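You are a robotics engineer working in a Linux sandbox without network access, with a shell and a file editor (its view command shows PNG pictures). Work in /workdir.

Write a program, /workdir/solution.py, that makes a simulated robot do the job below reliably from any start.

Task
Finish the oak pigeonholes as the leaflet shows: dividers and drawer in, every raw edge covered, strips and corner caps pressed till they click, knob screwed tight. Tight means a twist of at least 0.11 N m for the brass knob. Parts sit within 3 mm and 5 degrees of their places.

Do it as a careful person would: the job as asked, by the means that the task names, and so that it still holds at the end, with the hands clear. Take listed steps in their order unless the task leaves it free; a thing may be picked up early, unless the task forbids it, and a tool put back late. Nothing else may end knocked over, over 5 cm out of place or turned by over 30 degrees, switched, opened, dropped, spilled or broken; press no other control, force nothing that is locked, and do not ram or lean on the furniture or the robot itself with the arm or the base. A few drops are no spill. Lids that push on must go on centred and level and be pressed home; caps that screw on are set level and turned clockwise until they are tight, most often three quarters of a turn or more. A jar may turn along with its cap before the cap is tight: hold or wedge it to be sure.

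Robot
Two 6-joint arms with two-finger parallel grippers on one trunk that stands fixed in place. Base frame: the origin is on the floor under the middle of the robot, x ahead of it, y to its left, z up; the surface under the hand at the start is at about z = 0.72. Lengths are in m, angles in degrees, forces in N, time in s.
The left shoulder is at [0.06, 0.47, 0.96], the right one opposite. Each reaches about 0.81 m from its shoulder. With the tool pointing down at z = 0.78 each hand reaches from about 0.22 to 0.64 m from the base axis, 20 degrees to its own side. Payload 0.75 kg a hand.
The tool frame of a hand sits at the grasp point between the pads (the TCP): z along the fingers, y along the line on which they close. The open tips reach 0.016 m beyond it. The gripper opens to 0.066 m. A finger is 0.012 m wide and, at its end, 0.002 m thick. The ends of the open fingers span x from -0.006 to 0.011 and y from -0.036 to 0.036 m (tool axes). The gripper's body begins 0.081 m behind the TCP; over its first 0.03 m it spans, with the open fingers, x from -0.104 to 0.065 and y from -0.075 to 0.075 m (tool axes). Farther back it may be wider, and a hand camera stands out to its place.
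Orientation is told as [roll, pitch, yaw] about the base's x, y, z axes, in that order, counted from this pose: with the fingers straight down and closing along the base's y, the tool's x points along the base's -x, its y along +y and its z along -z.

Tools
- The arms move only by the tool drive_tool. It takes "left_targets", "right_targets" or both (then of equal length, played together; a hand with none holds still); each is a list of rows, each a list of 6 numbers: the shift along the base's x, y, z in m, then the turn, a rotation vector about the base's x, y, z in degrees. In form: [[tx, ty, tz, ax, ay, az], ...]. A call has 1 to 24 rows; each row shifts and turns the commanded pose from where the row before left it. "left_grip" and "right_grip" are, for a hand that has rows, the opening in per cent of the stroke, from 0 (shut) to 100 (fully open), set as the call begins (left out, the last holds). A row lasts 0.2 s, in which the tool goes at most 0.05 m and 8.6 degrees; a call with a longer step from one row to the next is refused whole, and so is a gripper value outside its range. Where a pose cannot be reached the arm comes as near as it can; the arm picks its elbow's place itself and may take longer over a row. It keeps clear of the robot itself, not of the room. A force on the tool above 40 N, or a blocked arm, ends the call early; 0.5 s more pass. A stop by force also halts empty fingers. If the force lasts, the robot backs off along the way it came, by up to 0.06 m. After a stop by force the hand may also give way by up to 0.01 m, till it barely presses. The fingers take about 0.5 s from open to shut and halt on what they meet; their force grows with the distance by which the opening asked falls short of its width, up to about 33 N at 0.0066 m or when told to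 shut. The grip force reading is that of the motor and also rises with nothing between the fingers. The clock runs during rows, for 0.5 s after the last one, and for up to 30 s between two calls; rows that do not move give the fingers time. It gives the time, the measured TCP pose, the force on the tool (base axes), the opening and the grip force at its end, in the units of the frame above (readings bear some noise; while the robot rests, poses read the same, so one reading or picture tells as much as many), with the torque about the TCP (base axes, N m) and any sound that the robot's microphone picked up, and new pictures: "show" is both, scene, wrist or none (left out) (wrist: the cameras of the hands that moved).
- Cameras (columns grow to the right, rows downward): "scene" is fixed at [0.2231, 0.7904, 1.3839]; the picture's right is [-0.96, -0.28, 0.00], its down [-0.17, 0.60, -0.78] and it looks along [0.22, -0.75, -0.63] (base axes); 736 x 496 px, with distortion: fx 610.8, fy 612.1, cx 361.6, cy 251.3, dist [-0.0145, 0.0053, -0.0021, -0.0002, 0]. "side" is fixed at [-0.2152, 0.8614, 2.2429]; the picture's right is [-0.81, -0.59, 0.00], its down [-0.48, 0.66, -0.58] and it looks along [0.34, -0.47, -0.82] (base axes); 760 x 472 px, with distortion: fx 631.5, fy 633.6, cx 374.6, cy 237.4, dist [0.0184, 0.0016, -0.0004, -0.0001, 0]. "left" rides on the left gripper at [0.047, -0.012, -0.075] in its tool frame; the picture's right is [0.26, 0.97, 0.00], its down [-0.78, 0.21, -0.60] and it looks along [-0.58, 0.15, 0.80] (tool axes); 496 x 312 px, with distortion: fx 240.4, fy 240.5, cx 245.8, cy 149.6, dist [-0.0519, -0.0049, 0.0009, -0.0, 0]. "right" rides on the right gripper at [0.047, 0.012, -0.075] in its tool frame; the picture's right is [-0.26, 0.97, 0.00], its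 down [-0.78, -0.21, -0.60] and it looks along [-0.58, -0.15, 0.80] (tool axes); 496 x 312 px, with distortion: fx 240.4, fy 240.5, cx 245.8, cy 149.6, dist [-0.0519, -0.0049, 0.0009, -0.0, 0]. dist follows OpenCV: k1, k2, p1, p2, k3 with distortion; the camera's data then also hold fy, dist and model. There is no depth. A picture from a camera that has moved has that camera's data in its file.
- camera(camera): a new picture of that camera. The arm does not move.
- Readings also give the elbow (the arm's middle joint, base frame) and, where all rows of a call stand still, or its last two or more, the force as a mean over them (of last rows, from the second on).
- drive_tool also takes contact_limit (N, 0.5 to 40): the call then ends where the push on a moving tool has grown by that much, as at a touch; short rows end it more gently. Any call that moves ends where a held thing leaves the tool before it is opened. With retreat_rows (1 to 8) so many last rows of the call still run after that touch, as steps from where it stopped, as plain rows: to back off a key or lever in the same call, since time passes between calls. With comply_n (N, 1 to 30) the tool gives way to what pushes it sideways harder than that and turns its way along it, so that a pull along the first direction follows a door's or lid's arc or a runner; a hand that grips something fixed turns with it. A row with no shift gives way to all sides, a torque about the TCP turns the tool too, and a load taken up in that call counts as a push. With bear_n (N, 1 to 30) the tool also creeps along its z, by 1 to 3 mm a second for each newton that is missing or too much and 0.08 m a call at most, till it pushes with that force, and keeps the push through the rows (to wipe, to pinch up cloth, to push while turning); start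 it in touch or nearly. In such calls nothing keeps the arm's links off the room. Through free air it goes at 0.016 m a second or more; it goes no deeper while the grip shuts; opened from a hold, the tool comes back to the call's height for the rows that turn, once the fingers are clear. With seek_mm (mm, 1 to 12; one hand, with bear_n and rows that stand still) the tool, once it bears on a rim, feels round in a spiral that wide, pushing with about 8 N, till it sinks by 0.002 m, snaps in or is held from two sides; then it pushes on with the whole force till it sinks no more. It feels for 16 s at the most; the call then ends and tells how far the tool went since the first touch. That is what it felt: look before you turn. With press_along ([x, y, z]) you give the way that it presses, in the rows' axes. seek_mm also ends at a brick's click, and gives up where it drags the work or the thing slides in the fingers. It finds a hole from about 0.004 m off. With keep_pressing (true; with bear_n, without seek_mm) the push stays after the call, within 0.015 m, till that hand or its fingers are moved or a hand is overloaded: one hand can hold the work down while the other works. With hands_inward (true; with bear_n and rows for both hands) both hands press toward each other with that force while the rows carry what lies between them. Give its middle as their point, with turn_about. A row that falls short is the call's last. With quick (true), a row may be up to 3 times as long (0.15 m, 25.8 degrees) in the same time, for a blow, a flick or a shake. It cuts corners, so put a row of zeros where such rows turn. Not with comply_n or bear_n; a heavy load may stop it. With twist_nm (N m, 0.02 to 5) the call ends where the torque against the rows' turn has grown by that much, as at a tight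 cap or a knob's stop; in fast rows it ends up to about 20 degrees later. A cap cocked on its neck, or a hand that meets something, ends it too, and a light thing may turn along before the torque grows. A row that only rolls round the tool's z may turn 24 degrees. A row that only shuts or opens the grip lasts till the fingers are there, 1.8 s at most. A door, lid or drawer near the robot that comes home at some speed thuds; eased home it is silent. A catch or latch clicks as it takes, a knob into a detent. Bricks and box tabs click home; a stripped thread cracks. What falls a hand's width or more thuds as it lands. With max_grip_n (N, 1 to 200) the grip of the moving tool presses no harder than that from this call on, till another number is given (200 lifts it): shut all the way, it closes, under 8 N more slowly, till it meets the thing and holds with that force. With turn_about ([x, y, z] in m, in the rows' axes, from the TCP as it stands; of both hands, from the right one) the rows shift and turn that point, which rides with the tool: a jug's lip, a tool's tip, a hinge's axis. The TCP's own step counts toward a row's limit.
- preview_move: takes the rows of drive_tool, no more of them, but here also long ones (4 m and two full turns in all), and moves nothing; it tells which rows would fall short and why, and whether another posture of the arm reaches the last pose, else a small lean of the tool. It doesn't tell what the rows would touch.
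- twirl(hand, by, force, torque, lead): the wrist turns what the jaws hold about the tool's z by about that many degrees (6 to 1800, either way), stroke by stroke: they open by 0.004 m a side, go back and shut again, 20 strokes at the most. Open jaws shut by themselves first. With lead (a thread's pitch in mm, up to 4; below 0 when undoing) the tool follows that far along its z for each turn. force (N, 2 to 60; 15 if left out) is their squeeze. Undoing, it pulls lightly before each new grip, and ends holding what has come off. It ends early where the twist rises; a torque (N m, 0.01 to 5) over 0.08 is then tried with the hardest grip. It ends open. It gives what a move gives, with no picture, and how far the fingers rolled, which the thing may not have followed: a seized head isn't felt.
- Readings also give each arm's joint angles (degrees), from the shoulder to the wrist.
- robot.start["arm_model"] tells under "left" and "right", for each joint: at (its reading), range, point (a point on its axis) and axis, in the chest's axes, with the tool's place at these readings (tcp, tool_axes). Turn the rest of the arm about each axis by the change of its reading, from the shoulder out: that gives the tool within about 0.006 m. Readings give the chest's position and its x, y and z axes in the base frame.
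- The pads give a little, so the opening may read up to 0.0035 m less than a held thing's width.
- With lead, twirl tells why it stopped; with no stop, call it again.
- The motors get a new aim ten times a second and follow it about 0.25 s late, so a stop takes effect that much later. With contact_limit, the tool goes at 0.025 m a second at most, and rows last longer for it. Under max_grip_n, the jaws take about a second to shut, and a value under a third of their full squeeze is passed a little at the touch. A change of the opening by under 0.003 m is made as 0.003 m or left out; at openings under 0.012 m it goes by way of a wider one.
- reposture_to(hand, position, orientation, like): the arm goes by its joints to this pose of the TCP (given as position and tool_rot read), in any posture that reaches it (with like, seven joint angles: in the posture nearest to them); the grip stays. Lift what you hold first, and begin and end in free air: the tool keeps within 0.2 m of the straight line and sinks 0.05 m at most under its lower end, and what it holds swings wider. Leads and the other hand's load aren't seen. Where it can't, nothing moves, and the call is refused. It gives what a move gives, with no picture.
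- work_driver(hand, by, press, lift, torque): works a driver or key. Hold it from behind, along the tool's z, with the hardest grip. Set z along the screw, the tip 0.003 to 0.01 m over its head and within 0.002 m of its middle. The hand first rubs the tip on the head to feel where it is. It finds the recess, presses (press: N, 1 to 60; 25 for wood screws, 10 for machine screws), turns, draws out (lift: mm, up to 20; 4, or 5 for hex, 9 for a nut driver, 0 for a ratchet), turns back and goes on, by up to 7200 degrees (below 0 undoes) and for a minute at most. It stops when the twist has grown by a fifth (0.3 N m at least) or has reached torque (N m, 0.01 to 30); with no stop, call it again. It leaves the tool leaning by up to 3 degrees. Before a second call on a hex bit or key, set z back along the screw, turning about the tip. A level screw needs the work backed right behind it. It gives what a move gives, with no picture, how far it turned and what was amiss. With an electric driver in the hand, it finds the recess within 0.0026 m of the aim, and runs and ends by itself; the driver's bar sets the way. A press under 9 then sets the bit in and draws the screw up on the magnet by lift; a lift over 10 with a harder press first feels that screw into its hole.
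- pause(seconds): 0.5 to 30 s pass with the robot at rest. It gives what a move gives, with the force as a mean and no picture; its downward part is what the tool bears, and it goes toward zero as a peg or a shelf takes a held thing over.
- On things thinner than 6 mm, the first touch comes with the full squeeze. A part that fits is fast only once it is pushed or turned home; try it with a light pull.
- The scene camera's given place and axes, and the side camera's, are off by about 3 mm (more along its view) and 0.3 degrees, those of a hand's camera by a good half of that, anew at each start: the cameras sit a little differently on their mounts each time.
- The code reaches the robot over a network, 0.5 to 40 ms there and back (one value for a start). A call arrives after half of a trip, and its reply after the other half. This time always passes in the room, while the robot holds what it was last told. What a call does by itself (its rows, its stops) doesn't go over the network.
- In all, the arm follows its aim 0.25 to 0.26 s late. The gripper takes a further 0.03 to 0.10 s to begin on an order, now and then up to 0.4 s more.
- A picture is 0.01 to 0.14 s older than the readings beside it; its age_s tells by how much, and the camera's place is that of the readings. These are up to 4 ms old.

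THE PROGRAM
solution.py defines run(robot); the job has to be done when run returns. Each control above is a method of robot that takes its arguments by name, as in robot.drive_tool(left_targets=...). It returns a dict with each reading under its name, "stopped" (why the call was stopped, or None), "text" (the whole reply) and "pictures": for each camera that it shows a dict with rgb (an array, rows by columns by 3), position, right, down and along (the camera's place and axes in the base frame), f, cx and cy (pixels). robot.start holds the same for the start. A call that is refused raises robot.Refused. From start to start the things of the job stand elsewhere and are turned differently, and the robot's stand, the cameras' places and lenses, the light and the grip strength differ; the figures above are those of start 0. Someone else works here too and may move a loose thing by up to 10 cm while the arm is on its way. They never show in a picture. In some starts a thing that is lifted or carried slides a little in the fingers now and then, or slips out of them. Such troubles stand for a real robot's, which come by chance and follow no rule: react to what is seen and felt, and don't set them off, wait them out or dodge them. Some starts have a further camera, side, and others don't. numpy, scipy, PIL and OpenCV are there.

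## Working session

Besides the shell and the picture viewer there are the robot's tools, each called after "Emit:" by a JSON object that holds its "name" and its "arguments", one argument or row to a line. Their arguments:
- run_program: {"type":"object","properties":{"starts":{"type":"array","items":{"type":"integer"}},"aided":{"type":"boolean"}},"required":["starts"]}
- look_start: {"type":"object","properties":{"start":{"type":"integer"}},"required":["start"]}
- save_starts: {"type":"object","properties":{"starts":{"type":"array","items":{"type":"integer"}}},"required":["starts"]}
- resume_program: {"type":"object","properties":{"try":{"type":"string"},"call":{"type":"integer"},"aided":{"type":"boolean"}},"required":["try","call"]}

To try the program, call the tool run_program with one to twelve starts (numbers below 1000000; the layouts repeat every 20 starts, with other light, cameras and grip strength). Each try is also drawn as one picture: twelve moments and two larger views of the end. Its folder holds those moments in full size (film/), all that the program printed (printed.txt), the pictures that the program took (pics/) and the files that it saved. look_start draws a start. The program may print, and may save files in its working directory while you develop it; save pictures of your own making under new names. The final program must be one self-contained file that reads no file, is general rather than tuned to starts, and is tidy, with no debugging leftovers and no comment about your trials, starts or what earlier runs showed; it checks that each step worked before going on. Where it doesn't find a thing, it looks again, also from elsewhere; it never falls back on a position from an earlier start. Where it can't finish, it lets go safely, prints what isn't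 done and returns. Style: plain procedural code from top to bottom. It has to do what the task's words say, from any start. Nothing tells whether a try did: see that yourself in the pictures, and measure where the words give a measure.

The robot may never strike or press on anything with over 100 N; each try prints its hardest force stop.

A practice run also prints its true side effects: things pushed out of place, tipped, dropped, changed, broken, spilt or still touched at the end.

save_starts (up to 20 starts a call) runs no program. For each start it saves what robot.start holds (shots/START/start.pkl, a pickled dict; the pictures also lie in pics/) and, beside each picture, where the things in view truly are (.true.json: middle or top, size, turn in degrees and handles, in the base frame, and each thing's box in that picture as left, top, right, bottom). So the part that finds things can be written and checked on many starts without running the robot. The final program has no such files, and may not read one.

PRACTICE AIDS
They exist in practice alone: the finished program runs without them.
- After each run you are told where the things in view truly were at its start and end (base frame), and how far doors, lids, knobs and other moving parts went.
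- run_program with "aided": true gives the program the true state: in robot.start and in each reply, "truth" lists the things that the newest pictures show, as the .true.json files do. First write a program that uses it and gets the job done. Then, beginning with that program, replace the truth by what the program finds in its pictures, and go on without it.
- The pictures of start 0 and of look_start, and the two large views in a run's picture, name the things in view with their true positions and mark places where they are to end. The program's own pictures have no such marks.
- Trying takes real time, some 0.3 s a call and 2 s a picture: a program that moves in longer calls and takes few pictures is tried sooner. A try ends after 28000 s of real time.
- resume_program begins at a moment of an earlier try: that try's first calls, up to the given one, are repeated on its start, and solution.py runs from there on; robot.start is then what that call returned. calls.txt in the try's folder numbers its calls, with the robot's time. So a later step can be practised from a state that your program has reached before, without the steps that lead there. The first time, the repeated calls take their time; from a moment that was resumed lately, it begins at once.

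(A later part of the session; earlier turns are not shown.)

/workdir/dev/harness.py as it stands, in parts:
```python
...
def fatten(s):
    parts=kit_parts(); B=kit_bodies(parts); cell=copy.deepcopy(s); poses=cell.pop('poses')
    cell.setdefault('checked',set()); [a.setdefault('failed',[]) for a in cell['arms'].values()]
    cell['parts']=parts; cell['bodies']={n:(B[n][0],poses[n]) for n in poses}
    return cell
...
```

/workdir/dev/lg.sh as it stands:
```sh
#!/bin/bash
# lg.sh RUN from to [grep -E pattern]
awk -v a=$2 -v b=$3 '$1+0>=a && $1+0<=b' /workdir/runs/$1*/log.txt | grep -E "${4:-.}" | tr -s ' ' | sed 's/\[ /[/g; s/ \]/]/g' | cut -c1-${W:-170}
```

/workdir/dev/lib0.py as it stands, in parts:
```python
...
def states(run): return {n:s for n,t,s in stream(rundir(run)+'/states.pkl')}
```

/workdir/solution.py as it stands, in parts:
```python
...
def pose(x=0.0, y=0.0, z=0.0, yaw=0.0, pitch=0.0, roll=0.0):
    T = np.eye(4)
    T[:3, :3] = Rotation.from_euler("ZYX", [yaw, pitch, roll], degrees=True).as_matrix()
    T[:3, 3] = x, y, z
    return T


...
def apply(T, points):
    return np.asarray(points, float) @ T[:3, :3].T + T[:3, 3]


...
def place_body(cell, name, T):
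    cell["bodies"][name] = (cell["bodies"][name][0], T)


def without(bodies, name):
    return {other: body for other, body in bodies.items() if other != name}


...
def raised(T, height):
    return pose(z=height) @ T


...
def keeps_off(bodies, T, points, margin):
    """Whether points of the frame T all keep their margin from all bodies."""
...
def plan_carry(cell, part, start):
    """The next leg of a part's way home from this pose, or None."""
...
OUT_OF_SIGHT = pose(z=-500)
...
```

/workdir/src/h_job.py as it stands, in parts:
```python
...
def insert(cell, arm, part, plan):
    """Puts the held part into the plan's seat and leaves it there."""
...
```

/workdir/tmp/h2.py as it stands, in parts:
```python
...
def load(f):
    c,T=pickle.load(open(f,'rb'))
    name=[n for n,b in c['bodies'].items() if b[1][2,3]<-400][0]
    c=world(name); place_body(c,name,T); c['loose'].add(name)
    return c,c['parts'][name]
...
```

Emit:
{"name": "run_program", "arguments": {
  "starts": [114,115,116,117,118,119,120,121,122,123,124,125]
}}

```text
start 114: the program ran to its end; ended at 1412 s after 801 calls; force stops 0; side effects: none; picture: runs/044_start114/film.png
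truly, at the start (base frame, m): upright divider middle [0.503, 0.375, 0.768], turned -90.0 degrees; upright divider middle [0.503, 0.325, 0.768], turned -90.0 degrees; short divider middle [0.558, 0.275, 0.768], turned 0.0 degrees; short divider middle [0.448, 0.275, 0.768], turned 0.0 degrees; short divider middle [0.558, 0.225, 0.768], turned 0.0 degrees; little drawer middle [0.443, 0.21, 0.784], turned 0.0 degrees; corner cap middle [0.338, 0.375, 0.739], turned -90.0 degrees; corner cap middle [0.338, 0.333, 0.739], turned -90.0 degrees; corner cap middle [0.338, 0.291, 0.739], turned -90.0 degrees; corner cap middle [0.338, 0.249, 0.739], turned -90.0 degrees; long edge strip middle [0.448, -0.22, 0.747], turned 0.0 degrees; medium edge strip middle [0.398, -0.298, 0.747], turned -90.0 degrees; medium edge strip middle [0.398, -0.376, 0.747], turned -90.0 degrees; long edge strip middle [0.448, -0.259, 0.747], turned 0.0 degrees; medium edge strip middle [0.398, -0.337, 0.747], turned -90.0 degrees; medium edge strip middle [0.398, -0.415, 0.747], turned -90.0 degrees
truly, at the end (base frame, m): upright divider middle [0.454, 0.033, 0.786], turned -90.0 degrees; upright divider middle [0.453, -0.063, 0.786], turned 90.0 degrees; short divider middle [0.422, -0.015, 0.786], turned -90.0 degrees; short divider middle [0.485, 0.08, 0.786], turned -90.0 degrees; short divider middle [0.485, -0.11, 0.786], turned -90.0 degrees; little drawer middle [0.388, -0.014, 0.79], turned -92.0 degrees; corner cap middle [0.555, -0.158, 0.829], turned 89.0 degrees; corner cap middle [0.351, -0.157, 0.829], turned -90.0 degrees; corner cap middle [0.556, 0.127, 0.829], turned -90.0 degrees; corner cap middle [0.352, 0.128, 0.829], turned 180.0 degrees; long edge strip middle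 [0.351, -0.015, 0.829], turned 90.0 degrees; medium edge strip middle [0.454, 0.127, 0.829], turned -90.0 degrees; medium edge strip middle [0.453, -0.063, 0.829], turned -90.0 degrees; long edge strip middle [0.555, -0.016, 0.829], turned 90.0 degrees; medium edge strip middle [0.454, 0.033, 0.829], turned -90.0 degrees; medium edge strip middle [0.453, -0.158, 0.829], turned -90.0 degrees
All parts are in: 13 strips and caps have clicked, and the knob took 0.26 N m.

start 115: the program ran to its end; ended at 1410 s after 790 calls; force stops 0; side effects: none; picture: runs/044_start115/film.png
truly, at the start (base frame, m): upright divider middle [0.503, 0.375, 0.768], turned -90.0 degrees; upright divider middle [0.503, 0.325, 0.768], turned -90.0 degrees; short divider middle [0.558, 0.275, 0.768], turned 0.0 degrees; short divider middle [0.448, 0.275, 0.768], turned 0.0 degrees; short divider middle [0.558, 0.225, 0.768], turned 0.0 degrees; little drawer middle [0.443, 0.21, 0.784], turned 0.0 degrees; corner cap middle [0.338, 0.375, 0.739], turned -90.0 degrees; corner cap middle [0.338, 0.333, 0.739], turned -90.0 degrees; corner cap middle [0.338, 0.291, 0.739], turned -90.0 degrees; corner cap middle [0.338, 0.249, 0.739], turned -90.0 degrees; long edge strip middle [0.448, -0.22, 0.747], turned 0.0 degrees; medium edge strip middle [0.398, -0.298, 0.747], turned -90.0 degrees; medium edge strip middle [0.398, -0.376, 0.747], turned -90.0 degrees; long edge strip middle [0.448, -0.259, 0.747], turned 0.0 degrees; medium edge strip middle [0.398, -0.337, 0.747], turned -90.0 degrees; medium edge strip middle [0.398, -0.415, 0.747], turned -90.0 degrees
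truly, at the end (base frame, m): upright divider middle [0.453, 0.033, 0.786], turned -90.0 degrees; upright divider middle [0.454, -0.063, 0.786], turned 90.0 degrees; short divider middle [0.422, -0.015, 0.786], turned -90.0 degrees; short divider middle [0.484, 0.08, 0.786], turned -89.0 degrees; short divider middle [0.485, -0.11, 0.786], turned -90.0 degrees; little drawer middle [0.388, -0.015, 0.79], turned -92.0 degrees; corner cap middle [0.556, -0.157, 0.829], turned 90.0 degrees; corner cap middle [0.352, -0.158, 0.829], turned -90.0 degrees; corner cap middle [0.555, 0.128, 0.829], turned -89.0 degrees; corner cap middle [0.351, 0.127, 0.829], turned -180.0 degrees; long edge strip middle [0.351, -0.016, 0.829], turned 90.0 degrees; medium edge strip middle [0.453, 0.127, 0.829], turned -90.0 degrees; medium edge strip middle [0.454, -0.063, 0.829], turned -90.0 degrees; long edge strip middle [0.555, -0.015, 0.829], turned 90.0 degrees; medium edge strip middle [0.453, 0.033, 0.829], turned -90.0 degrees; medium edge strip middle [0.454, -0.158, 0.829], turned -90.0 degrees
All parts are in: 13 strips and caps have clicked, and the knob took 0.42 N m.

start 116: the program ran to its end; ended at 1421 s after 801 calls; force stops 0; side effects: none; picture: runs/044_start116/film.png
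truly, at the start (base frame, m): upright divider middle [0.503, 0.375, 0.768], turned -90.0 degrees; upright divider middle [0.503, 0.325, 0.768], turned -90.0 degrees; short divider middle [0.558, 0.275, 0.768], turned 0.0 degrees; short divider middle [0.448, 0.275, 0.768], turned 0.0 degrees; short divider middle [0.558, 0.225, 0.768], turned 0.0 degrees; little drawer middle [0.443, 0.21, 0.784], turned 0.0 degrees; corner cap middle [0.338, 0.375, 0.739], turned -90.0 degrees; corner cap middle [0.338, 0.333, 0.739], turned -90.0 degrees; corner cap middle [0.338, 0.291, 0.739], turned -90.0 degrees; corner cap middle [0.338, 0.249, 0.739], turned -90.0 degrees; long edge strip middle [0.448, -0.22, 0.747], turned 0.0 degrees; medium edge strip middle [0.398, -0.298, 0.747], turned -90.0 degrees; medium edge strip middle [0.398, -0.376, 0.747], turned -90.0 degrees; long edge strip middle [0.448, -0.259, 0.747], turned 0.0 degrees; medium edge strip middle [0.398, -0.337, 0.747], turned -90.0 degrees; medium edge strip middle [0.398, -0.415, 0.747], turned -90.0 degrees
truly, at the end (base frame, m): upright divider middle [0.453, 0.034, 0.786], turned -90.0 degrees; upright divider middle [0.453, -0.062, 0.786], turned 90.0 degrees; short divider middle [0.421, -0.014, 0.786], turned -90.0 degrees; short divider middle [0.484, 0.081, 0.786], turned -90.0 degrees; short divider middle [0.484, -0.109, 0.786], turned -90.0 degrees; little drawer middle [0.387, -0.014, 0.79], turned -92.0 degrees; corner cap middle [0.554, -0.157, 0.829], turned 89.0 degrees; corner cap middle [0.35, -0.157, 0.829], turned -91.0 degrees; corner cap middle [0.554, 0.128, 0.829], turned 0.0 degrees; corner cap middle [0.35, 0.128, 0.829], turned -180.0 degrees; long edge strip middle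 [0.35, -0.014, 0.829], turned 90.0 degrees; medium edge strip middle [0.452, 0.128, 0.829], turned -90.0 degrees; medium edge strip middle [0.453, -0.062, 0.829], turned -90.0 degrees; long edge strip middle [0.554, -0.014, 0.829], turned 90.0 degrees; medium edge strip middle [0.453, 0.034, 0.829], turned -90.0 degrees; medium edge strip middle [0.452, -0.157, 0.829], turned -90.0 degrees
All parts are in: 13 strips and caps have clicked, and the knob took 0.27 N m.

start 117: the program ran to its end; ended at 1488 s after 837 calls; force stops 0; side effects: none; picture: runs/044_start117/film.png
truly, at the start (base frame, m): upright divider middle [0.503, 0.375, 0.768], turned -90.0 degrees; upright divider middle [0.503, 0.325, 0.768], turned -90.0 degrees; short divider middle [0.558, 0.275, 0.768], turned 0.0 degrees; short divider middle [0.448, 0.275, 0.768], turned 0.0 degrees; short divider middle [0.558, 0.225, 0.768], turned 0.0 degrees; little drawer middle [0.443, 0.21, 0.784], turned 0.0 degrees; corner cap middle [0.338, 0.375, 0.739], turned -90.0 degrees; corner cap middle [0.338, 0.333, 0.739], turned -90.0 degrees; corner cap middle [0.338, 0.291, 0.739], turned -90.0 degrees; corner cap middle [0.338, 0.249, 0.739], turned -90.0 degrees; long edge strip middle [0.448, -0.22, 0.747], turned 0.0 degrees; medium edge strip middle [0.398, -0.298, 0.747], turned -90.0 degrees; medium edge strip middle [0.398, -0.376, 0.747], turned -90.0 degrees; long edge strip middle [0.448, -0.259, 0.747], turned 0.0 degrees; medium edge strip middle [0.398, -0.337, 0.747], turned -90.0 degrees; medium edge strip middle [0.398, -0.415, 0.747], turned -90.0 degrees
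truly, at the end (base frame, m): upright divider middle [0.453, 0.032, 0.786], turned -90.0 degrees; upright divider middle [0.453, -0.064, 0.786], turned 90.0 degrees; short divider middle [0.422, -0.016, 0.786], turned -90.0 degrees; short divider middle [0.485, 0.079, 0.786], turned -90.0 degrees; short divider middle [0.484, -0.111, 0.786], turned -91.0 degrees; little drawer middle [0.387, -0.016, 0.79], turned -91.0 degrees; corner cap middle [0.555, -0.158, 0.829], turned 90.0 degrees; corner cap middle [0.351, -0.158, 0.829], turned -90.0 degrees; corner cap middle [0.555, 0.127, 0.829], turned -90.0 degrees; corner cap middle [0.351, 0.127, 0.829], turned -180.0 degrees; long edge strip middle [0.351, -0.015, 0.829], turned 90.0 degrees; medium edge strip middle [0.453, 0.127, 0.829], turned -90.0 degrees; medium edge strip middle [0.453, -0.064, 0.829], turned -90.0 degrees; long edge strip middle [0.555, -0.016, 0.829], turned 90.0 degrees; medium edge strip middle [0.453, 0.032, 0.829], turned -90.0 degrees; medium edge strip middle [0.453, -0.158, 0.829], turned -90.0 degrees
All parts are in: 13 strips and caps have clicked, and the knob took 0.26 N m.

start 118: the program ran to its end; ended at 1489 s after 817 calls; force stops 0; side effects: none; picture: runs/044_start118/film.png
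truly, at the start (base frame, m): upright divider middle [0.503, 0.375, 0.768], turned -90.0 degrees; upright divider middle [0.503, 0.325, 0.768], turned -90.0 degrees; short divider middle [0.558, 0.275, 0.768], turned 0.0 degrees; short divider middle [0.448, 0.275, 0.768], turned 0.0 degrees; short divider middle [0.558, 0.225, 0.768], turned 0.0 degrees; little drawer middle [0.443, 0.21, 0.784], turned 0.0 degrees; corner cap middle [0.338, 0.375, 0.739], turned -90.0 degrees; corner cap middle [0.338, 0.333, 0.739], turned -90.0 degrees; corner cap middle [0.338, 0.291, 0.739], turned -90.0 degrees; corner cap middle [0.338, 0.249, 0.739], turned -90.0 degrees; long edge strip middle [0.448, -0.22, 0.747], turned 0.0 degrees; medium edge strip middle [0.398, -0.298, 0.747], turned -90.0 degrees; medium edge strip middle [0.398, -0.376, 0.747], turned -90.0 degrees; long edge strip middle [0.448, -0.259, 0.747], turned 0.0 degrees; medium edge strip middle [0.398, -0.337, 0.747], turned -90.0 degrees; medium edge strip middle [0.398, -0.415, 0.747], turned -90.0 degrees
truly, at the end (base frame, m): upright divider middle [0.453, 0.034, 0.786], turned -90.0 degrees; upright divider middle [0.453, -0.062, 0.786], turned 90.0 degrees; short divider middle [0.422, -0.014, 0.786], turned -90.0 degrees; short divider middle [0.485, 0.081, 0.786], turned -90.0 degrees; short divider middle [0.484, -0.109, 0.786], turned -90.0 degrees; little drawer middle [0.387, -0.014, 0.79], turned -92.0 degrees; corner cap middle [0.555, -0.157, 0.829], turned 90.0 degrees; corner cap middle [0.351, -0.157, 0.829], turned -91.0 degrees; corner cap middle [0.555, 0.128, 0.829], turned -89.0 degrees; corner cap middle [0.351, 0.128, 0.829], turned -180.0 degrees; long edge strip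 middle [0.351, -0.014, 0.829], turned 90.0 degrees; medium edge strip middle [0.453, 0.128, 0.829], turned -90.0 degrees; medium edge strip middle [0.453, -0.062, 0.829], turned -90.0 degrees; long edge strip middle [0.555, -0.014, 0.829], turned 90.0 degrees; medium edge strip middle [0.453, 0.034, 0.829], turned -90.0 degrees; medium edge strip middle [0.453, -0.157, 0.829], turned -90.0 degrees
All parts are in: 13 strips and caps have clicked, and the knob took 0.33 N m.

start 119: the program ran to its end; ended at 1439 s after 807 calls; force stops 0; side effects: none; picture: runs/044_start119/film.png
truly, at the start (base frame, m): upright divider middle [0.503, 0.375, 0.768], turned -90.0 degrees; upright divider middle [0.503, 0.325, 0.768], turned -90.0 degrees; short divider middle [0.558, 0.275, 0.768], turned 0.0 degrees; short divider middle [0.448, 0.275, 0.768], turned 0.0 degrees; short divider middle [0.558, 0.225, 0.768], turned 0.0 degrees; little drawer middle [0.443, 0.21, 0.784], turned 0.0 degrees; corner cap middle [0.338, 0.375, 0.739], turned -90.0 degrees; corner cap middle [0.338, 0.333, 0.739], turned -90.0 degrees; corner cap middle [0.338, 0.291, 0.739], turned -90.0 degrees; corner cap middle [0.338, 0.249, 0.739], turned -90.0 degrees; long edge strip middle [0.448, -0.22, 0.747], turned 0.0 degrees; medium edge strip middle [0.398, -0.298, 0.747], turned -90.0 degrees; medium edge strip middle [0.398, -0.376, 0.747], turned -90.0 degrees; long edge strip middle [0.448, -0.259, 0.747], turned 0.0 degrees; medium edge strip middle [0.398, -0.337, 0.747], turned -90.0 degrees; medium edge strip middle [0.398, -0.415, 0.747], turned -90.0 degrees
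truly, at the end (base frame, m): upright divider middle [0.453, 0.032, 0.786], turned -90.0 degrees; upright divider middle [0.453, -0.064, 0.786], turned 90.0 degrees; short divider middle [0.421, -0.016, 0.786], turned -90.0 degrees; short divider middle [0.484, 0.08, 0.786], turned -90.0 degrees; short divider middle [0.484, -0.111, 0.786], turned -90.0 degrees; little drawer middle [0.387, -0.016, 0.79], turned -92.0 degrees; corner cap middle [0.554, -0.158, 0.829], turned 90.0 degrees; corner cap middle [0.35, -0.158, 0.829], turned -91.0 degrees; corner cap middle [0.554, 0.127, 0.829], turned -90.0 degrees; corner cap middle [0.35, 0.127, 0.829], turned 180.0 degrees; long edge strip middle [0.35, -0.016, 0.829], turned 90.0 degrees; medium edge strip middle [0.452, 0.127, 0.829], turned -90.0 degrees; medium edge strip middle [0.453, -0.064, 0.829], turned -90.0 degrees; long edge strip middle [0.554, -0.016, 0.829], turned 90.0 degrees; medium edge strip middle [0.453, 0.032, 0.829], turned -90.0 degrees; medium edge strip middle [0.452, -0.158, 0.829], turned -90.0 degrees
All parts are in: 13 strips and caps have clicked, and the knob took 0.26 N m.

start 120: the program ran to its end; ended at 1451 s after 798 calls; force stops 0; side effects: none; picture: runs/044_start120/film.png
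truly, at the start (base frame, m): upright divider middle [0.503, 0.375, 0.768], turned -90.0 degrees; upright divider middle [0.503, 0.325, 0.768], turned -90.0 degrees; short divider middle [0.558, 0.275, 0.768], turned 0.0 degrees; short divider middle [0.448, 0.275, 0.768], turned 0.0 degrees; short divider middle [0.558, 0.225, 0.768], turned 0.0 degrees; little drawer middle [0.443, 0.21, 0.784], turned 0.0 degrees; corner cap middle [0.338, 0.375, 0.739], turned -90.0 degrees; corner cap middle [0.338, 0.333, 0.739], turned -90.0 degrees; corner cap middle [0.338, 0.291, 0.739], turned -90.0 degrees; corner cap middle [0.338, 0.249, 0.739], turned -90.0 degrees; long edge strip middle [0.448, -0.22, 0.747], turned 0.0 degrees; medium edge strip middle [0.398, -0.298, 0.747], turned -90.0 degrees; medium edge strip middle [0.398, -0.376, 0.747], turned -90.0 degrees; long edge strip middle [0.448, -0.259, 0.747], turned 0.0 degrees; medium edge strip middle [0.398, -0.337, 0.747], turned -90.0 degrees; medium edge strip middle [0.398, -0.415, 0.747], turned -90.0 degrees
truly, at the end (base frame, m): upright divider middle [0.453, 0.034, 0.786], turned -90.0 degrees; upright divider middle [0.453, -0.062, 0.786], turned 90.0 degrees; short divider middle [0.421, -0.013, 0.786], turned -90.0 degrees; short divider middle [0.484, 0.081, 0.786], turned -90.0 degrees; short divider middle [0.484, -0.109, 0.786], turned -90.0 degrees; little drawer middle [0.387, -0.014, 0.79], turned -92.0 degrees; corner cap middle [0.554, -0.157, 0.829], turned 89.0 degrees; corner cap middle [0.35, -0.157, 0.829], turned -90.0 degrees; corner cap middle [0.554, 0.128, 0.829], turned -90.0 degrees; corner cap middle [0.35, 0.128, 0.829], turned 180.0 degrees; long edge strip middle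 [0.35, -0.014, 0.829], turned 90.0 degrees; medium edge strip middle [0.452, 0.128, 0.829], turned -90.0 degrees; medium edge strip middle [0.453, -0.062, 0.829], turned -90.0 degrees; long edge strip middle [0.554, -0.014, 0.829], turned 90.0 degrees; medium edge strip middle [0.453, 0.034, 0.829], turned -90.0 degrees; medium edge strip middle [0.452, -0.157, 0.829], turned -90.0 degrees
All parts are in: 13 strips and caps have clicked, and the knob took 0.38 N m.

start 121: the program ran to its end; ended at 1374 s after 780 calls; force stops 0; side effects: none; picture: runs/044_start121/film.png
truly, at the start (base frame, m): upright divider middle [0.503, 0.375, 0.768], turned -90.0 degrees; upright divider middle [0.503, 0.325, 0.768], turned -90.0 degrees; short divider middle [0.558, 0.275, 0.768], turned 0.0 degrees; short divider middle [0.448, 0.275, 0.768], turned 0.0 degrees; short divider middle [0.558, 0.225, 0.768], turned 0.0 degrees; little drawer middle [0.443, 0.21, 0.784], turned 0.0 degrees; corner cap middle [0.338, 0.375, 0.739], turned -90.0 degrees; corner cap middle [0.338, 0.333, 0.739], turned -90.0 degrees; corner cap middle [0.338, 0.291, 0.739], turned -90.0 degrees; corner cap middle [0.338, 0.249, 0.739], turned -90.0 degrees; long edge strip middle [0.448, -0.22, 0.747], turned 0.0 degrees; medium edge strip middle [0.398, -0.298, 0.747], turned -90.0 degrees; medium edge strip middle [0.398, -0.376, 0.747], turned -90.0 degrees; long edge strip middle [0.448, -0.259, 0.747], turned 0.0 degrees; medium edge strip middle [0.398, -0.337, 0.747], turned -90.0 degrees; medium edge strip middle [0.398, -0.415, 0.747], turned -90.0 degrees
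truly, at the end (base frame, m): upright divider middle [0.453, 0.033, 0.786], turned -90.0 degrees; upright divider middle [0.453, -0.062, 0.786], turned 90.0 degrees; short divider middle [0.422, -0.014, 0.786], turned -90.0 degrees; short divider middle [0.485, 0.081, 0.786], turned -90.0 degrees; short divider middle [0.484, -0.11, 0.786], turned -90.0 degrees; little drawer middle [0.387, -0.015, 0.79], turned -91.0 degrees; corner cap middle [0.554, -0.157, 0.829], turned 89.0 degrees; corner cap middle [0.35, -0.157, 0.829], turned -91.0 degrees; corner cap middle [0.555, 0.128, 0.829], turned 0.0 degrees; corner cap middle [0.351, 0.128, 0.829], turned -180.0 degrees; long edge strip middle [0.351, -0.014, 0.829], turned 90.0 degrees; medium edge strip middle [0.453, 0.128, 0.829], turned -90.0 degrees; medium edge strip middle [0.453, -0.062, 0.829], turned -90.0 degrees; long edge strip middle [0.555, -0.015, 0.829], turned 90.0 degrees; medium edge strip middle [0.453, 0.033, 0.829], turned -90.0 degrees; medium edge strip middle [0.452, -0.157, 0.829], turned -90.0 degrees
All parts are in: 13 strips and caps have clicked, and the knob took 0.30 N m.

start 122: the program ran to its end; ended at 1422 s after 779 calls; force stops 0; side effects: none; picture: runs/044_start122/film.png
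truly, at the start (base frame, m): upright divider middle [0.503, 0.375, 0.768], turned -90.0 degrees; upright divider middle [0.503, 0.325, 0.768], turned -90.0 degrees; short divider middle [0.558, 0.275, 0.768], turned 0.0 degrees; short divider middle [0.448, 0.275, 0.768], turned 0.0 degrees; short divider middle [0.558, 0.225, 0.768], turned 0.0 degrees; little drawer middle [0.443, 0.21, 0.784], turned 0.0 degrees; corner cap middle [0.338, 0.375, 0.739], turned -90.0 degrees; corner cap middle [0.338, 0.333, 0.739], turned -90.0 degrees; corner cap middle [0.338, 0.291, 0.739], turned -90.0 degrees; corner cap middle [0.338, 0.249, 0.739], turned -90.0 degrees; long edge strip middle [0.448, -0.22, 0.747], turned 0.0 degrees; medium edge strip middle [0.398, -0.298, 0.747], turned -90.0 degrees; medium edge strip middle [0.398, -0.376, 0.747], turned -90.0 degrees; long edge strip middle [0.448, -0.259, 0.747], turned 0.0 degrees; medium edge strip middle [0.398, -0.337, 0.747], turned -90.0 degrees; medium edge strip middle [0.398, -0.415, 0.747], turned -90.0 degrees
truly, at the end (base frame, m): upright divider middle [0.453, 0.033, 0.786], turned -90.0 degrees; upright divider middle [0.452, -0.063, 0.786], turned 90.0 degrees; short divider middle [0.421, -0.014, 0.786], turned -90.0 degrees; short divider middle [0.484, 0.081, 0.786], turned 90.0 degrees; short divider middle [0.484, -0.11, 0.786], turned -90.0 degrees; little drawer middle [0.386, -0.013, 0.79], turned -91.0 degrees; corner cap middle [0.554, -0.157, 0.829], turned 89.0 degrees; corner cap middle [0.35, -0.157, 0.829], turned -90.0 degrees; corner cap middle [0.554, 0.128, 0.829], turned 0.0 degrees; corner cap middle [0.35, 0.128, 0.829], turned 180.0 degrees; long edge strip middle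 [0.35, -0.015, 0.829], turned 90.0 degrees; medium edge strip middle [0.452, 0.128, 0.829], turned -90.0 degrees; medium edge strip middle [0.452, -0.063, 0.829], turned -90.0 degrees; long edge strip middle [0.554, -0.015, 0.829], turned 90.0 degrees; medium edge strip middle [0.453, 0.033, 0.829], turned -90.0 degrees; medium edge strip middle [0.452, -0.157, 0.829], turned -90.0 degrees
All parts are in: 13 strips and caps have clicked, and the knob took 0.27 N m.

start 123: the program ran to its end; ended at 1402 s after 773 calls; force stops 0; side effects: none; picture: runs/044_start123/film.png
truly, at the start (base frame, m): upright divider middle [0.503, 0.375, 0.768], turned -90.0 degrees; upright divider middle [0.503, 0.325, 0.768], turned -90.0 degrees; short divider middle [0.558, 0.275, 0.768], turned 0.0 degrees; short divider middle [0.448, 0.275, 0.768], turned 0.0 degrees; short divider middle [0.558, 0.225, 0.768], turned 0.0 degrees; little drawer middle [0.443, 0.21, 0.784], turned 0.0 degrees; corner cap middle [0.338, 0.375, 0.739], turned -90.0 degrees; corner cap middle [0.338, 0.333, 0.739], turned -90.0 degrees; corner cap middle [0.338, 0.291, 0.739], turned -90.0 degrees; corner cap middle [0.338, 0.249, 0.739], turned -90.0 degrees; long edge strip middle [0.448, -0.22, 0.747], turned 0.0 degrees; medium edge strip middle [0.398, -0.298, 0.747], turned -90.0 degrees; medium edge strip middle [0.398, -0.376, 0.747], turned -90.0 degrees; long edge strip middle [0.448, -0.259, 0.747], turned 0.0 degrees; medium edge strip middle [0.398, -0.337, 0.747], turned -90.0 degrees; medium edge strip middle [0.398, -0.415, 0.747], turned -90.0 degrees
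truly, at the end (base frame, m): upright divider middle [0.453, 0.033, 0.786], turned -90.0 degrees; upright divider middle [0.453, -0.062, 0.786], turned 90.0 degrees; short divider middle [0.421, -0.014, 0.786], turned -90.0 degrees; short divider middle [0.485, 0.081, 0.786], turned -90.0 degrees; short divider middle [0.484, -0.109, 0.786], turned -90.0 degrees; little drawer middle [0.387, -0.015, 0.79], turned -92.0 degrees; corner cap middle [0.554, -0.157, 0.829], turned 90.0 degrees; corner cap middle [0.35, -0.157, 0.829], turned -90.0 degrees; corner cap middle [0.555, 0.128, 0.829], turned -88.0 degrees; corner cap middle [0.351, 0.128, 0.829], turned 180.0 degrees; long edge strip middle [0.35, -0.014, 0.829], turned 90.0 degrees; medium edge strip middle [0.453, 0.128, 0.829], turned -90.0 degrees; medium edge strip middle [0.453, -0.062, 0.829], turned -90.0 degrees; long edge strip middle [0.554, -0.015, 0.829], turned 90.0 degrees; medium edge strip middle [0.453, 0.033, 0.829], turned -90.0 degrees; medium edge strip middle [0.452, -0.157, 0.829], turned -90.0 degrees
All parts are in: 13 strips and caps have clicked, and the knob took 0.27 N m.

start 124: the program ran to its end; ended at 1432 s after 808 calls; force stops 0; side effects: none; picture: runs/044_start124/film.png
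truly, at the start (base frame, m): upright divider middle [0.503, 0.375, 0.768], turned -90.0 degrees; upright divider middle [0.503, 0.325, 0.768], turned -90.0 degrees; short divider middle [0.558, 0.275, 0.768], turned 0.0 degrees; short divider middle [0.448, 0.275, 0.768], turned 0.0 degrees; short divider middle [0.558, 0.225, 0.768], turned 0.0 degrees; little drawer middle [0.443, 0.21, 0.784], turned 0.0 degrees; corner cap middle [0.338, 0.375, 0.739], turned -90.0 degrees; corner cap middle [0.338, 0.333, 0.739], turned -90.0 degrees; corner cap middle [0.338, 0.291, 0.739], turned -90.0 degrees; corner cap middle [0.338, 0.249, 0.739], turned -90.0 degrees; long edge strip middle [0.448, -0.22, 0.747], turned 0.0 degrees; medium edge strip middle [0.398, -0.298, 0.747], turned -90.0 degrees; medium edge strip middle [0.398, -0.376, 0.747], turned -90.0 degrees; long edge strip middle [0.448, -0.259, 0.747], turned 0.0 degrees; medium edge strip middle [0.398, -0.337, 0.747], turned -90.0 degrees; medium edge strip middle [0.398, -0.415, 0.747], turned -90.0 degrees
truly, at the end (base frame, m): upright divider middle [0.453, 0.032, 0.786], turned -90.0 degrees; upright divider middle [0.453, -0.063, 0.786], turned 90.0 degrees; short divider middle [0.421, -0.016, 0.786], turned -90.0 degrees; short divider middle [0.484, 0.08, 0.786], turned -90.0 degrees; short divider middle [0.484, -0.111, 0.786], turned -90.0 degrees; little drawer middle [0.387, -0.016, 0.79], turned -92.0 degrees; corner cap middle [0.555, -0.158, 0.829], turned 90.0 degrees; corner cap middle [0.351, -0.158, 0.829], turned -89.0 degrees; corner cap middle [0.555, 0.127, 0.829], turned -89.0 degrees; corner cap middle [0.351, 0.127, 0.829], turned 180.0 degrees; long edge strip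 middle [0.351, -0.015, 0.829], turned 90.0 degrees; medium edge strip middle [0.453, 0.127, 0.829], turned -90.0 degrees; medium edge strip middle [0.453, -0.063, 0.829], turned -90.0 degrees; long edge strip middle [0.555, -0.016, 0.829], turned 90.0 degrees; medium edge strip middle [0.453, 0.032, 0.829], turned -90.0 degrees; medium edge strip middle [0.453, -0.158, 0.829], turned -90.0 degrees
All parts are in: 13 strips and caps have clicked, and the knob took 0.29 N m.

start 125: the program ran to its end; ended at 377 s after 197 calls; force stops 0; side effects: none; picture: runs/044_start125/film.png
truly, at the start (base frame, m): upright divider middle [0.503, 0.375, 0.768], turned -90.0 degrees; upright divider middle [0.503, 0.325, 0.768], turned -90.0 degrees; short divider middle [0.558, 0.275, 0.768], turned 0.0 degrees; short divider middle [0.448, 0.275, 0.768], turned 0.0 degrees; short divider middle [0.558, 0.225, 0.768], turned 0.0 degrees; little drawer middle [0.443, 0.21, 0.784], turned 0.0 degrees; corner cap middle [0.338, 0.375, 0.739], turned -90.0 degrees; corner cap middle [0.338, 0.333, 0.739], turned -90.0 degrees; corner cap middle [0.338, 0.291, 0.739], turned -90.0 degrees; corner cap middle [0.338, 0.249, 0.739], turned -90.0 degrees; long edge strip middle [0.448, -0.22, 0.747], turned 0.0 degrees; medium edge strip middle [0.398, -0.298, 0.747], turned -90.0 degrees; medium edge strip middle [0.398, -0.376, 0.747], turned -90.0 degrees; long edge strip middle [0.448, -0.259, 0.747], turned 0.0 degrees; medium edge strip middle [0.398, -0.337, 0.747], turned -90.0 degrees; medium edge strip middle [0.398, -0.415, 0.747], turned -90.0 degrees
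truly, at the end (base frame, m): upright divider middle [0.452, 0.032, 0.786], turned -90.0 degrees; upright divider middle [0.452, -0.063, 0.786], turned 90.0 degrees; short divider middle [0.421, -0.015, 0.786], turned -90.0 degrees; short divider middle [0.448, 0.275, 0.768], turned 0.0 degrees; short divider middle [0.484, -0.111, 0.786], turned -90.0 degrees; little drawer middle [0.416, 0.223, 0.784], turned 0.0 degrees; corner cap middle [0.338, 0.375, 0.739], turned -90.0 degrees; corner cap middle [0.338, 0.333, 0.739], turned -90.0 degrees; corner cap middle [0.338, 0.291, 0.739], turned -90.0 degrees; corner cap middle [0.338, 0.249, 0.739], turned -90.0 degrees; long edge strip middle [0.448, -0.22, 0.747], turned 0.0 degrees; medium edge strip middle [0.398, -0.298, 0.747], turned -90.0 degrees; medium edge strip middle [0.398, -0.376, 0.747], turned -90.0 degrees; long edge strip middle [0.448, -0.259, 0.747], turned 0.0 degrees; medium edge strip middle [0.398, -0.337, 0.747], turned -90.0 degrees; medium edge strip middle [0.398, -0.415, 0.747], turned -90.0 degrees
Looking for the left divider afresh, as no hand can take the left divider to its place.
Looking for the left divider afresh, as no hand can take the left divider to its place.
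Looking for the left divider afresh, as no hand can take the left divider to its place.
Stopped: no hand can take the left divider to its place. Not done: left divider, far right cap, far left cap, near left cap, near right cap, far strip, near strip, right wall strip, left wall strip, right upright strip, left upright strip, right divider strip, left divider strip, middle divider strip, drawer, knob, tightening the knob.
```

View /workdir/runs/044_start125/film.png

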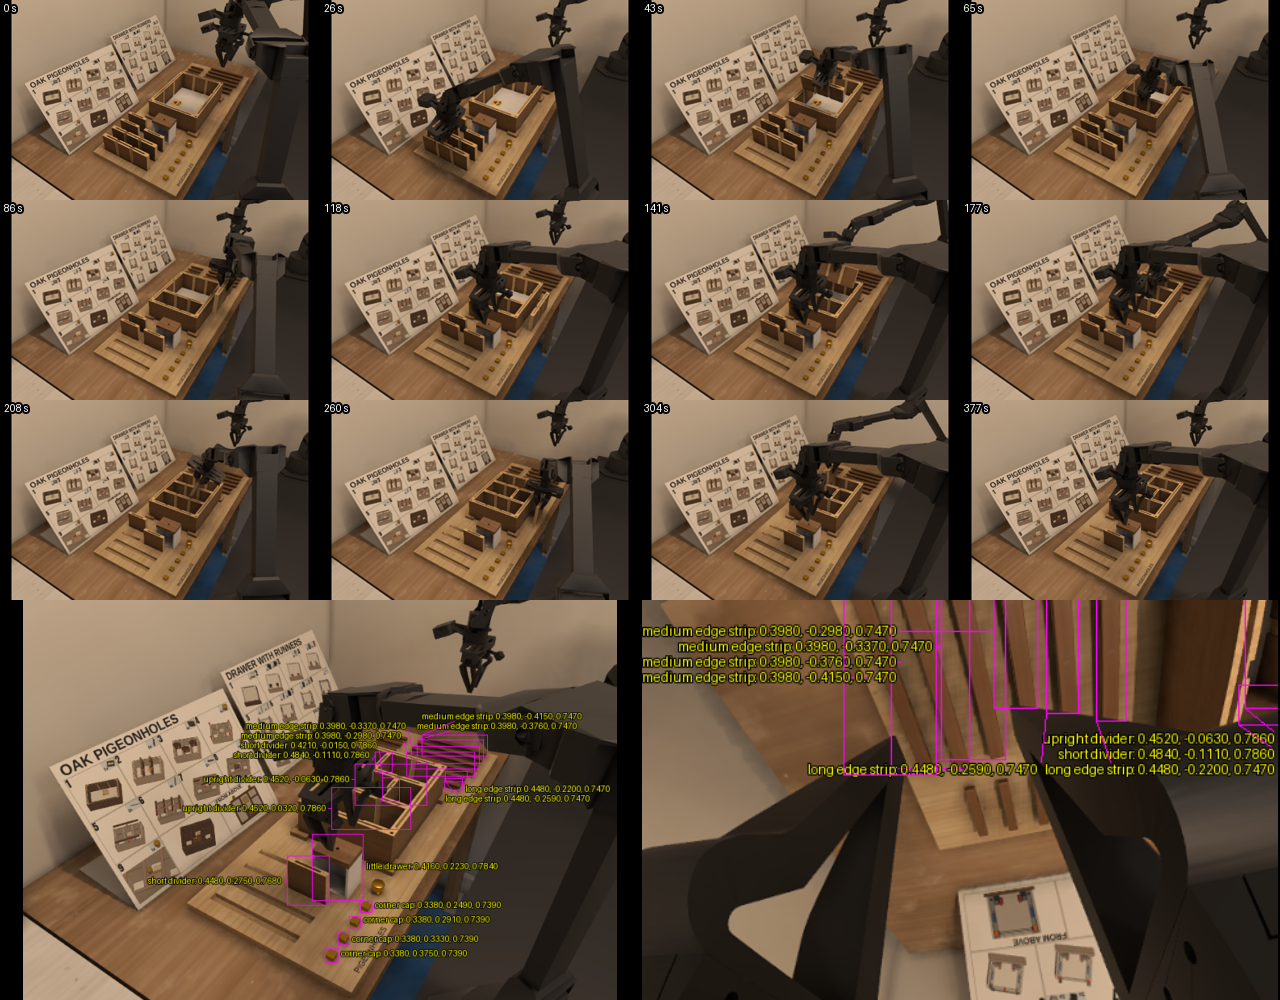

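```bash
cd /workdir; ls runs/044_start125 runs/044_start125/pics | head -30; for d in runs/0*; do [ -f $d/log.txt ] && grep -E "see drawer|search drawer|found drawer" $d/log.txt | awk -v d=$d '/found drawer/{print d, $1}' ; done | head -40; python3 - <<'E'
import sys,glob,pickle,numpy as np
sys.path.insert(0,'/workdir/dev')
def stream(path):
    with open(path,'rb') as f:
        while True:
            try: yield pickle.load(f)
            except Exception: return
for d in sorted(glob.glob('/workdir/runs/0[234]*')):
    try:
        last=np.array([-10,225.]); out=[]
        for n,t,s in stream(d+'/states.pkl'):
            if 'drawer' not in s['poses'] or 'drawer' in s['fitted'] or any(a['held']=='drawer' for a in s['arms'].values()): continue
            T=s['poses']['drawer']
            if T[2,3]>0 and np.linalg.norm(T[:2,3]-last)>6: last=T[:2,3].copy(); out.append((n,last.round(),round(np.degrees(np.arctan2(T[1,0],T[0,0])))))
        if out: print(d[14:],out[:3])
    except FileNotFoundError: pass
E
```

```text
runs/044_start125:
calls.txt
film
film.png
pics
printed.txt
solution.py

runs/044_start125/pics:
000_left.json
000_left.png
000_right.json
000_right.png
000_scene.json
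000_scene.png
000_side.json
000_side.png
005_left.json
005_left.png
008_left.json
008_left.png
010_right.json
010_right.png
013_right.json
013_right.png
015_left.json
015_left.png
018_left.json
018_left.png
020_left.json
runs/038_start62 79
runs/038_start62 85
runs/038_start62 91
runs/038_start62 97
runs/038_start62 103
runs/040_start69 43
runs/042_start100 65
runs/042_start92 317
runs/043_start105 267
runs/043_start112 182
021_start26 [(657, array([-66.,   0.]), -90)]
021_start28 [(66, array([-43., 192.]), -1)]
021_start29 [(65, array([ -2., 195.]), -179)]
021_start33 [(707, array([-66.,   0.]), -90)]
026_start29 [(85, array([ -2., 195.]), -179)]
027_start29 [(154, array([ -2., 195.]), -179)]
029_start35 [(681, array([-16., 337.]), 0)]
029_start37 [(676, array([-66.,   0.]), -90)]
029_start39 [(735, array([-66.,   0.]), -90)]
029_start40 [(649, array([-66.,   0.]), -90)]
029_start41 [(668, array([-66.,   0.]), -90)]
032_start35 [(696, array([-66.,   0.]), -90)]
034_start42 [(653, array([-66.,   0.]), -90)]
034_start43 [(209, array([ 61., 216.]), -6), (740, array([-66.,   0.]), -90)]
034_start44 [(717, array([-66.,   0.]), -90)]
034_start47 [(689, array([-66.,   0.]), -90)]
034_start48 [(688, array([-66.,   0.]), -90)]
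034_start49 [(711, array([-66.,   0.]), -90)]
040_start69 [(43, array([-51., 230.]), -174)]
041_start78 [(719, array([-66.,   0.]), -90)]
041_start80 [(700, array([-66.,   0.]), -90)]
041_start81 [(673, array([-66.,   0.]), -90)]
041_start82 [(666, array([-66.,   0.]), -90)]
041_start83 [(948, array([-66.,   0.]), -90)]
041_start84 [(716, array([-66.,   0.]), -90)]
041_start85 [(677, array([-66.,   0.]), -90)]
041_start87 [(669, array([-66.,   0.]), -90)]
041_start88 [(698, array([-66.,   0.]), -90)]
041_start89 [(666, array([-66.,   0.]), -90)]
042_start100 [(65, array([-39., 232.]), 0), (846, array([-66.,   0.]), -90)]
042_start90 [(942, array([-66.,   0.]), -90)]
042_start91 [(767, array([-66.,   0.]), -90)]
042_start92 [(878, array([-66.,   0.]), -90)]
042_start93 [(1015, array([-66.,   0.]), -90)]
042_start95 [(881, array([-66.,   0.]), -90)]
042_start96 [(857, array([-66.,   0.]), -90)]
042_start97 [(848, array([-66.,   0.]), -90)]
042_start98 [(1278, array([-66.,   0.]), -90)]
042_start99 [(1098, array([-66.,   0.]), -90)]
043_start102 [(673, array([-66.,   0.]), -90)]
043_start103 [(665, array([-66.,   0.]), -90)]
043_start104 [(842, array([-66.,   0.]), -90)]
043_start105 [(683, array([-66.,   0.]), -90)]
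043_start106 [(698, array([-66.,   0.]), -90)]
043_start107 [(704, array([-66.,   0.]), -90)]
043_start108 [(710, array([-66.,   0.]), -90)]
043_start109 [(708, array([-66.,   0.]), -90)]
043_start110 [(702, array([-66.,   0.]), -90)]
043_start111 [(669, array([-66.,   0.]), -90)]
043_start112 [(703, array([-66.,   0.]), -90)]
043_start113 [(692, array([-66.,   0.]), -90)]
```

```bash
cd /workdir; W=150 dev/lg.sh 040_start69 20 50 'drawer' | head -30; W=150 dev/lg.sh 042_start100 20 70 'drawer' | head -30; echo "" > tmp/empty.py; cp solution.py old/final_v1.py
cat > tmp/lib.py <<'E'
import glob
src=''.join(open(f).read() for f in sorted(glob.glob('/workdir/src/*.py')))
exec(src+'\n\n'+open('/workdir/dev/harness.py').read())
def STATE(run,tag=None,call=None):
    for n,t,s in stream(glob.glob(f'/workdir/runs/{run}*')[0]+'/states.pkl'):
        if (tag and t=='CHECK '+tag) or n==call: return fatten(s)
E
cat > tmp/d1.py <<'E'
exec(open('/workdir/tmp/lib.py').read())
import sys,time
cell=STATE('043_start102','left upright'); P=cell['parts']; names=list(P)
for n in names: place_body(cell,n,P[n]['nest'])
cell['fitted']=[]
D=P['drawer']
def free(T,m): return keeps_off(without(cell['bodies'],'drawer'),raised(T,m+0.1),D['shape']['points'],m)
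xs=range(-110,100,12); ys=range(195,330,10)
res={}
t0=time.time()
for y in ys:
    row=''
    for x in xs:
        if np.hypot(x+10,y-225)>104: row+='   .  '; continue
        for n in names: place_body(cell,n,P[n]['nest'])
        cell['fitted']=[]
        T=pose(x,y,92); first=None; bad=''
        for i,n in enumerate(names[:9]+['drawer']):
            if first is None:
                place_body(cell,'drawer',OUT_OF_SIGHT)
                pts=apply(T,D['shape']['points']); 
                if keeps_off({k:v for k,v in cell['bodies'].items() if k not in('drawer',)},pose(z=1.1),np.r_[pts,apply(T,np.mgrid[-38:39:6,-27:28:6,-92:-91].reshape(3,-1).T)],1.0): first=i; place_body(cell,'drawer',T)
            if first is not None and i>=2:
                if n=='drawer':
                    for m in names[9:-2]: place_body(cell,m,P[m]['home'])
                if not plan_carry(cell,P[n],cell['bodies'][n][1]): bad+='UUMRLabcdD'[i]
            if n!='drawer': place_body(cell,n,P[n]['home']); cell['fitted'].append(n)
        row+=f"{'-' if first is None else first}{bad:5s}"
    print(y,row,flush=True)
print('   ',''.join(f'{x:<6d}' for x in xs),time.time()-t0)
E
OMP_NUM_THREADS=1 timeout 560 python3 tmp/d1.py
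```

```text
41 see drawer [3.8 0.96 0.03 0.01 -0.01 -0.83] 9 119
43 search drawer [-51.22 229.79 92. -0. -0.01 5.65] 49 67
43 search drawer [-51.25 229.83 91.99 0.02 -0.15 -174.36] 69 89
43 search drawer [65.56 97.33 92. 0. -0. 90.06] 11 32
43 search drawer [73.94 97.49 92.05 -0. 0. -89.93] 23 46
43 search drawer [87.63 268.18 92. -0. 0. 0.22] 10 57
43 search drawer [87.89 268.17 92.01 -0. 0. -179.89] 13 58
43 search drawer [65.57 107.91 91.99 0. -0. 90.05] 10 32
43 search drawer [74.01 109.14 92.04 0. 0. -89.47] 18 44
43 search drawer [65.5 113. 91.99 -0. 0. 90.35] 18 64
43 search drawer [65.53 113.13 91.98 0. 0. -89.83] 17 88
43 == CHECK found drawer clock 124.3 real 299 cpu 46
44 see drawer [0. 0. 0. 0. 0. 0.] 0 0
46 see drawer [0. 0. 0. 0. 0. 0.] 0 0
62 see drawer [0.46 -0.17 -0. -0. -0. -0.11] 0 16
65 search drawer [-38.65 231.96 92.01 0.02 0.05 0.47] 65 75
65 search drawer [-38.66 231.81 92.01 -0.09 0. -179.52] 56 67
65 search drawer [65.54 96.92 91.99 -0. 0. 89.39] 12 25
65 search drawer [65.43 96.9 92. 0. -0.01 -90.52] 12 43
65 search drawer [-137.19 107.47 92. -0.02 -0.02 89.81] 20 81
65 search drawer [-137.15 108.32 92. 0.02 -0.02 -90.19] 21 79
65 search drawer [95.41 268.16 92. 0. -0. 0.3] 7 56
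65 search drawer [95.58 268.12 92. 0. -0. -179.66] 8 57
65 search drawer [-53.07 232.05 92. -0. -0. 0.23] 27 80
65 search drawer [-52.95 231.89 92. 0.01 -0.01 -179.26] 20 72
65 == CHECK found drawer clock 115.2 real 329 cpu 19
195    .  -     -     -     0D    0D    0D    0D    0D    0D    0D    0D    0D    0D    0D    0RD   0RD      .  
205 -     -     -     -     0     0     0     0     0     0     0     0     0     0     0     0R    0R       .  
215 -     -     -     -     0     0     0     0     0     0     0     0     4     4     4     4     4        .  
225 -     -     -     -     0     0     0     0     0     0     0     0     4     4     4     4     4     4     
235 -     -     -     -     0     0     0L    0L    0L    0L    0L    0     4     4     4     4     4        .  
245 -     -     -     -     0     0     0L    0L    0L    0L    0L    0     4     4     4     4     4        .  
255    .  8     8     8     0     0     0L    0L    0L    0L    0L    0     4     4     4     4     4        .  
265    .  8     8     8     5     5     5     5     5     5     5     5     5     5     5     5     4        .  
275    .  8     8     8     5     5     5     5     5     5     5     5     5     5     5     5        .     .  
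285    .     .  8     8     5     5     5     5     5     5     5     5     5     5     5     5        .     .  
295    .     .  8     8     5     5     5     5     5     5     5     5     5     5     5        .     .     .  
305    .     .     .  7     5     5     5     5     5     5     5     5     5     5        .     .     .     .  
315    .     .     .     .  5     5     5     5     5     5     5     5     5        .     .     .     .     .  
325    .     .     .     .     .     .  2L    2L    2L    2L    2L       .     .     .     .     .     .     .  
    -110  -98   -86   -74   -62   -50   -38   -26   -14   -2    10    22    34    46    58    70    82    94     400.98876905441284
```

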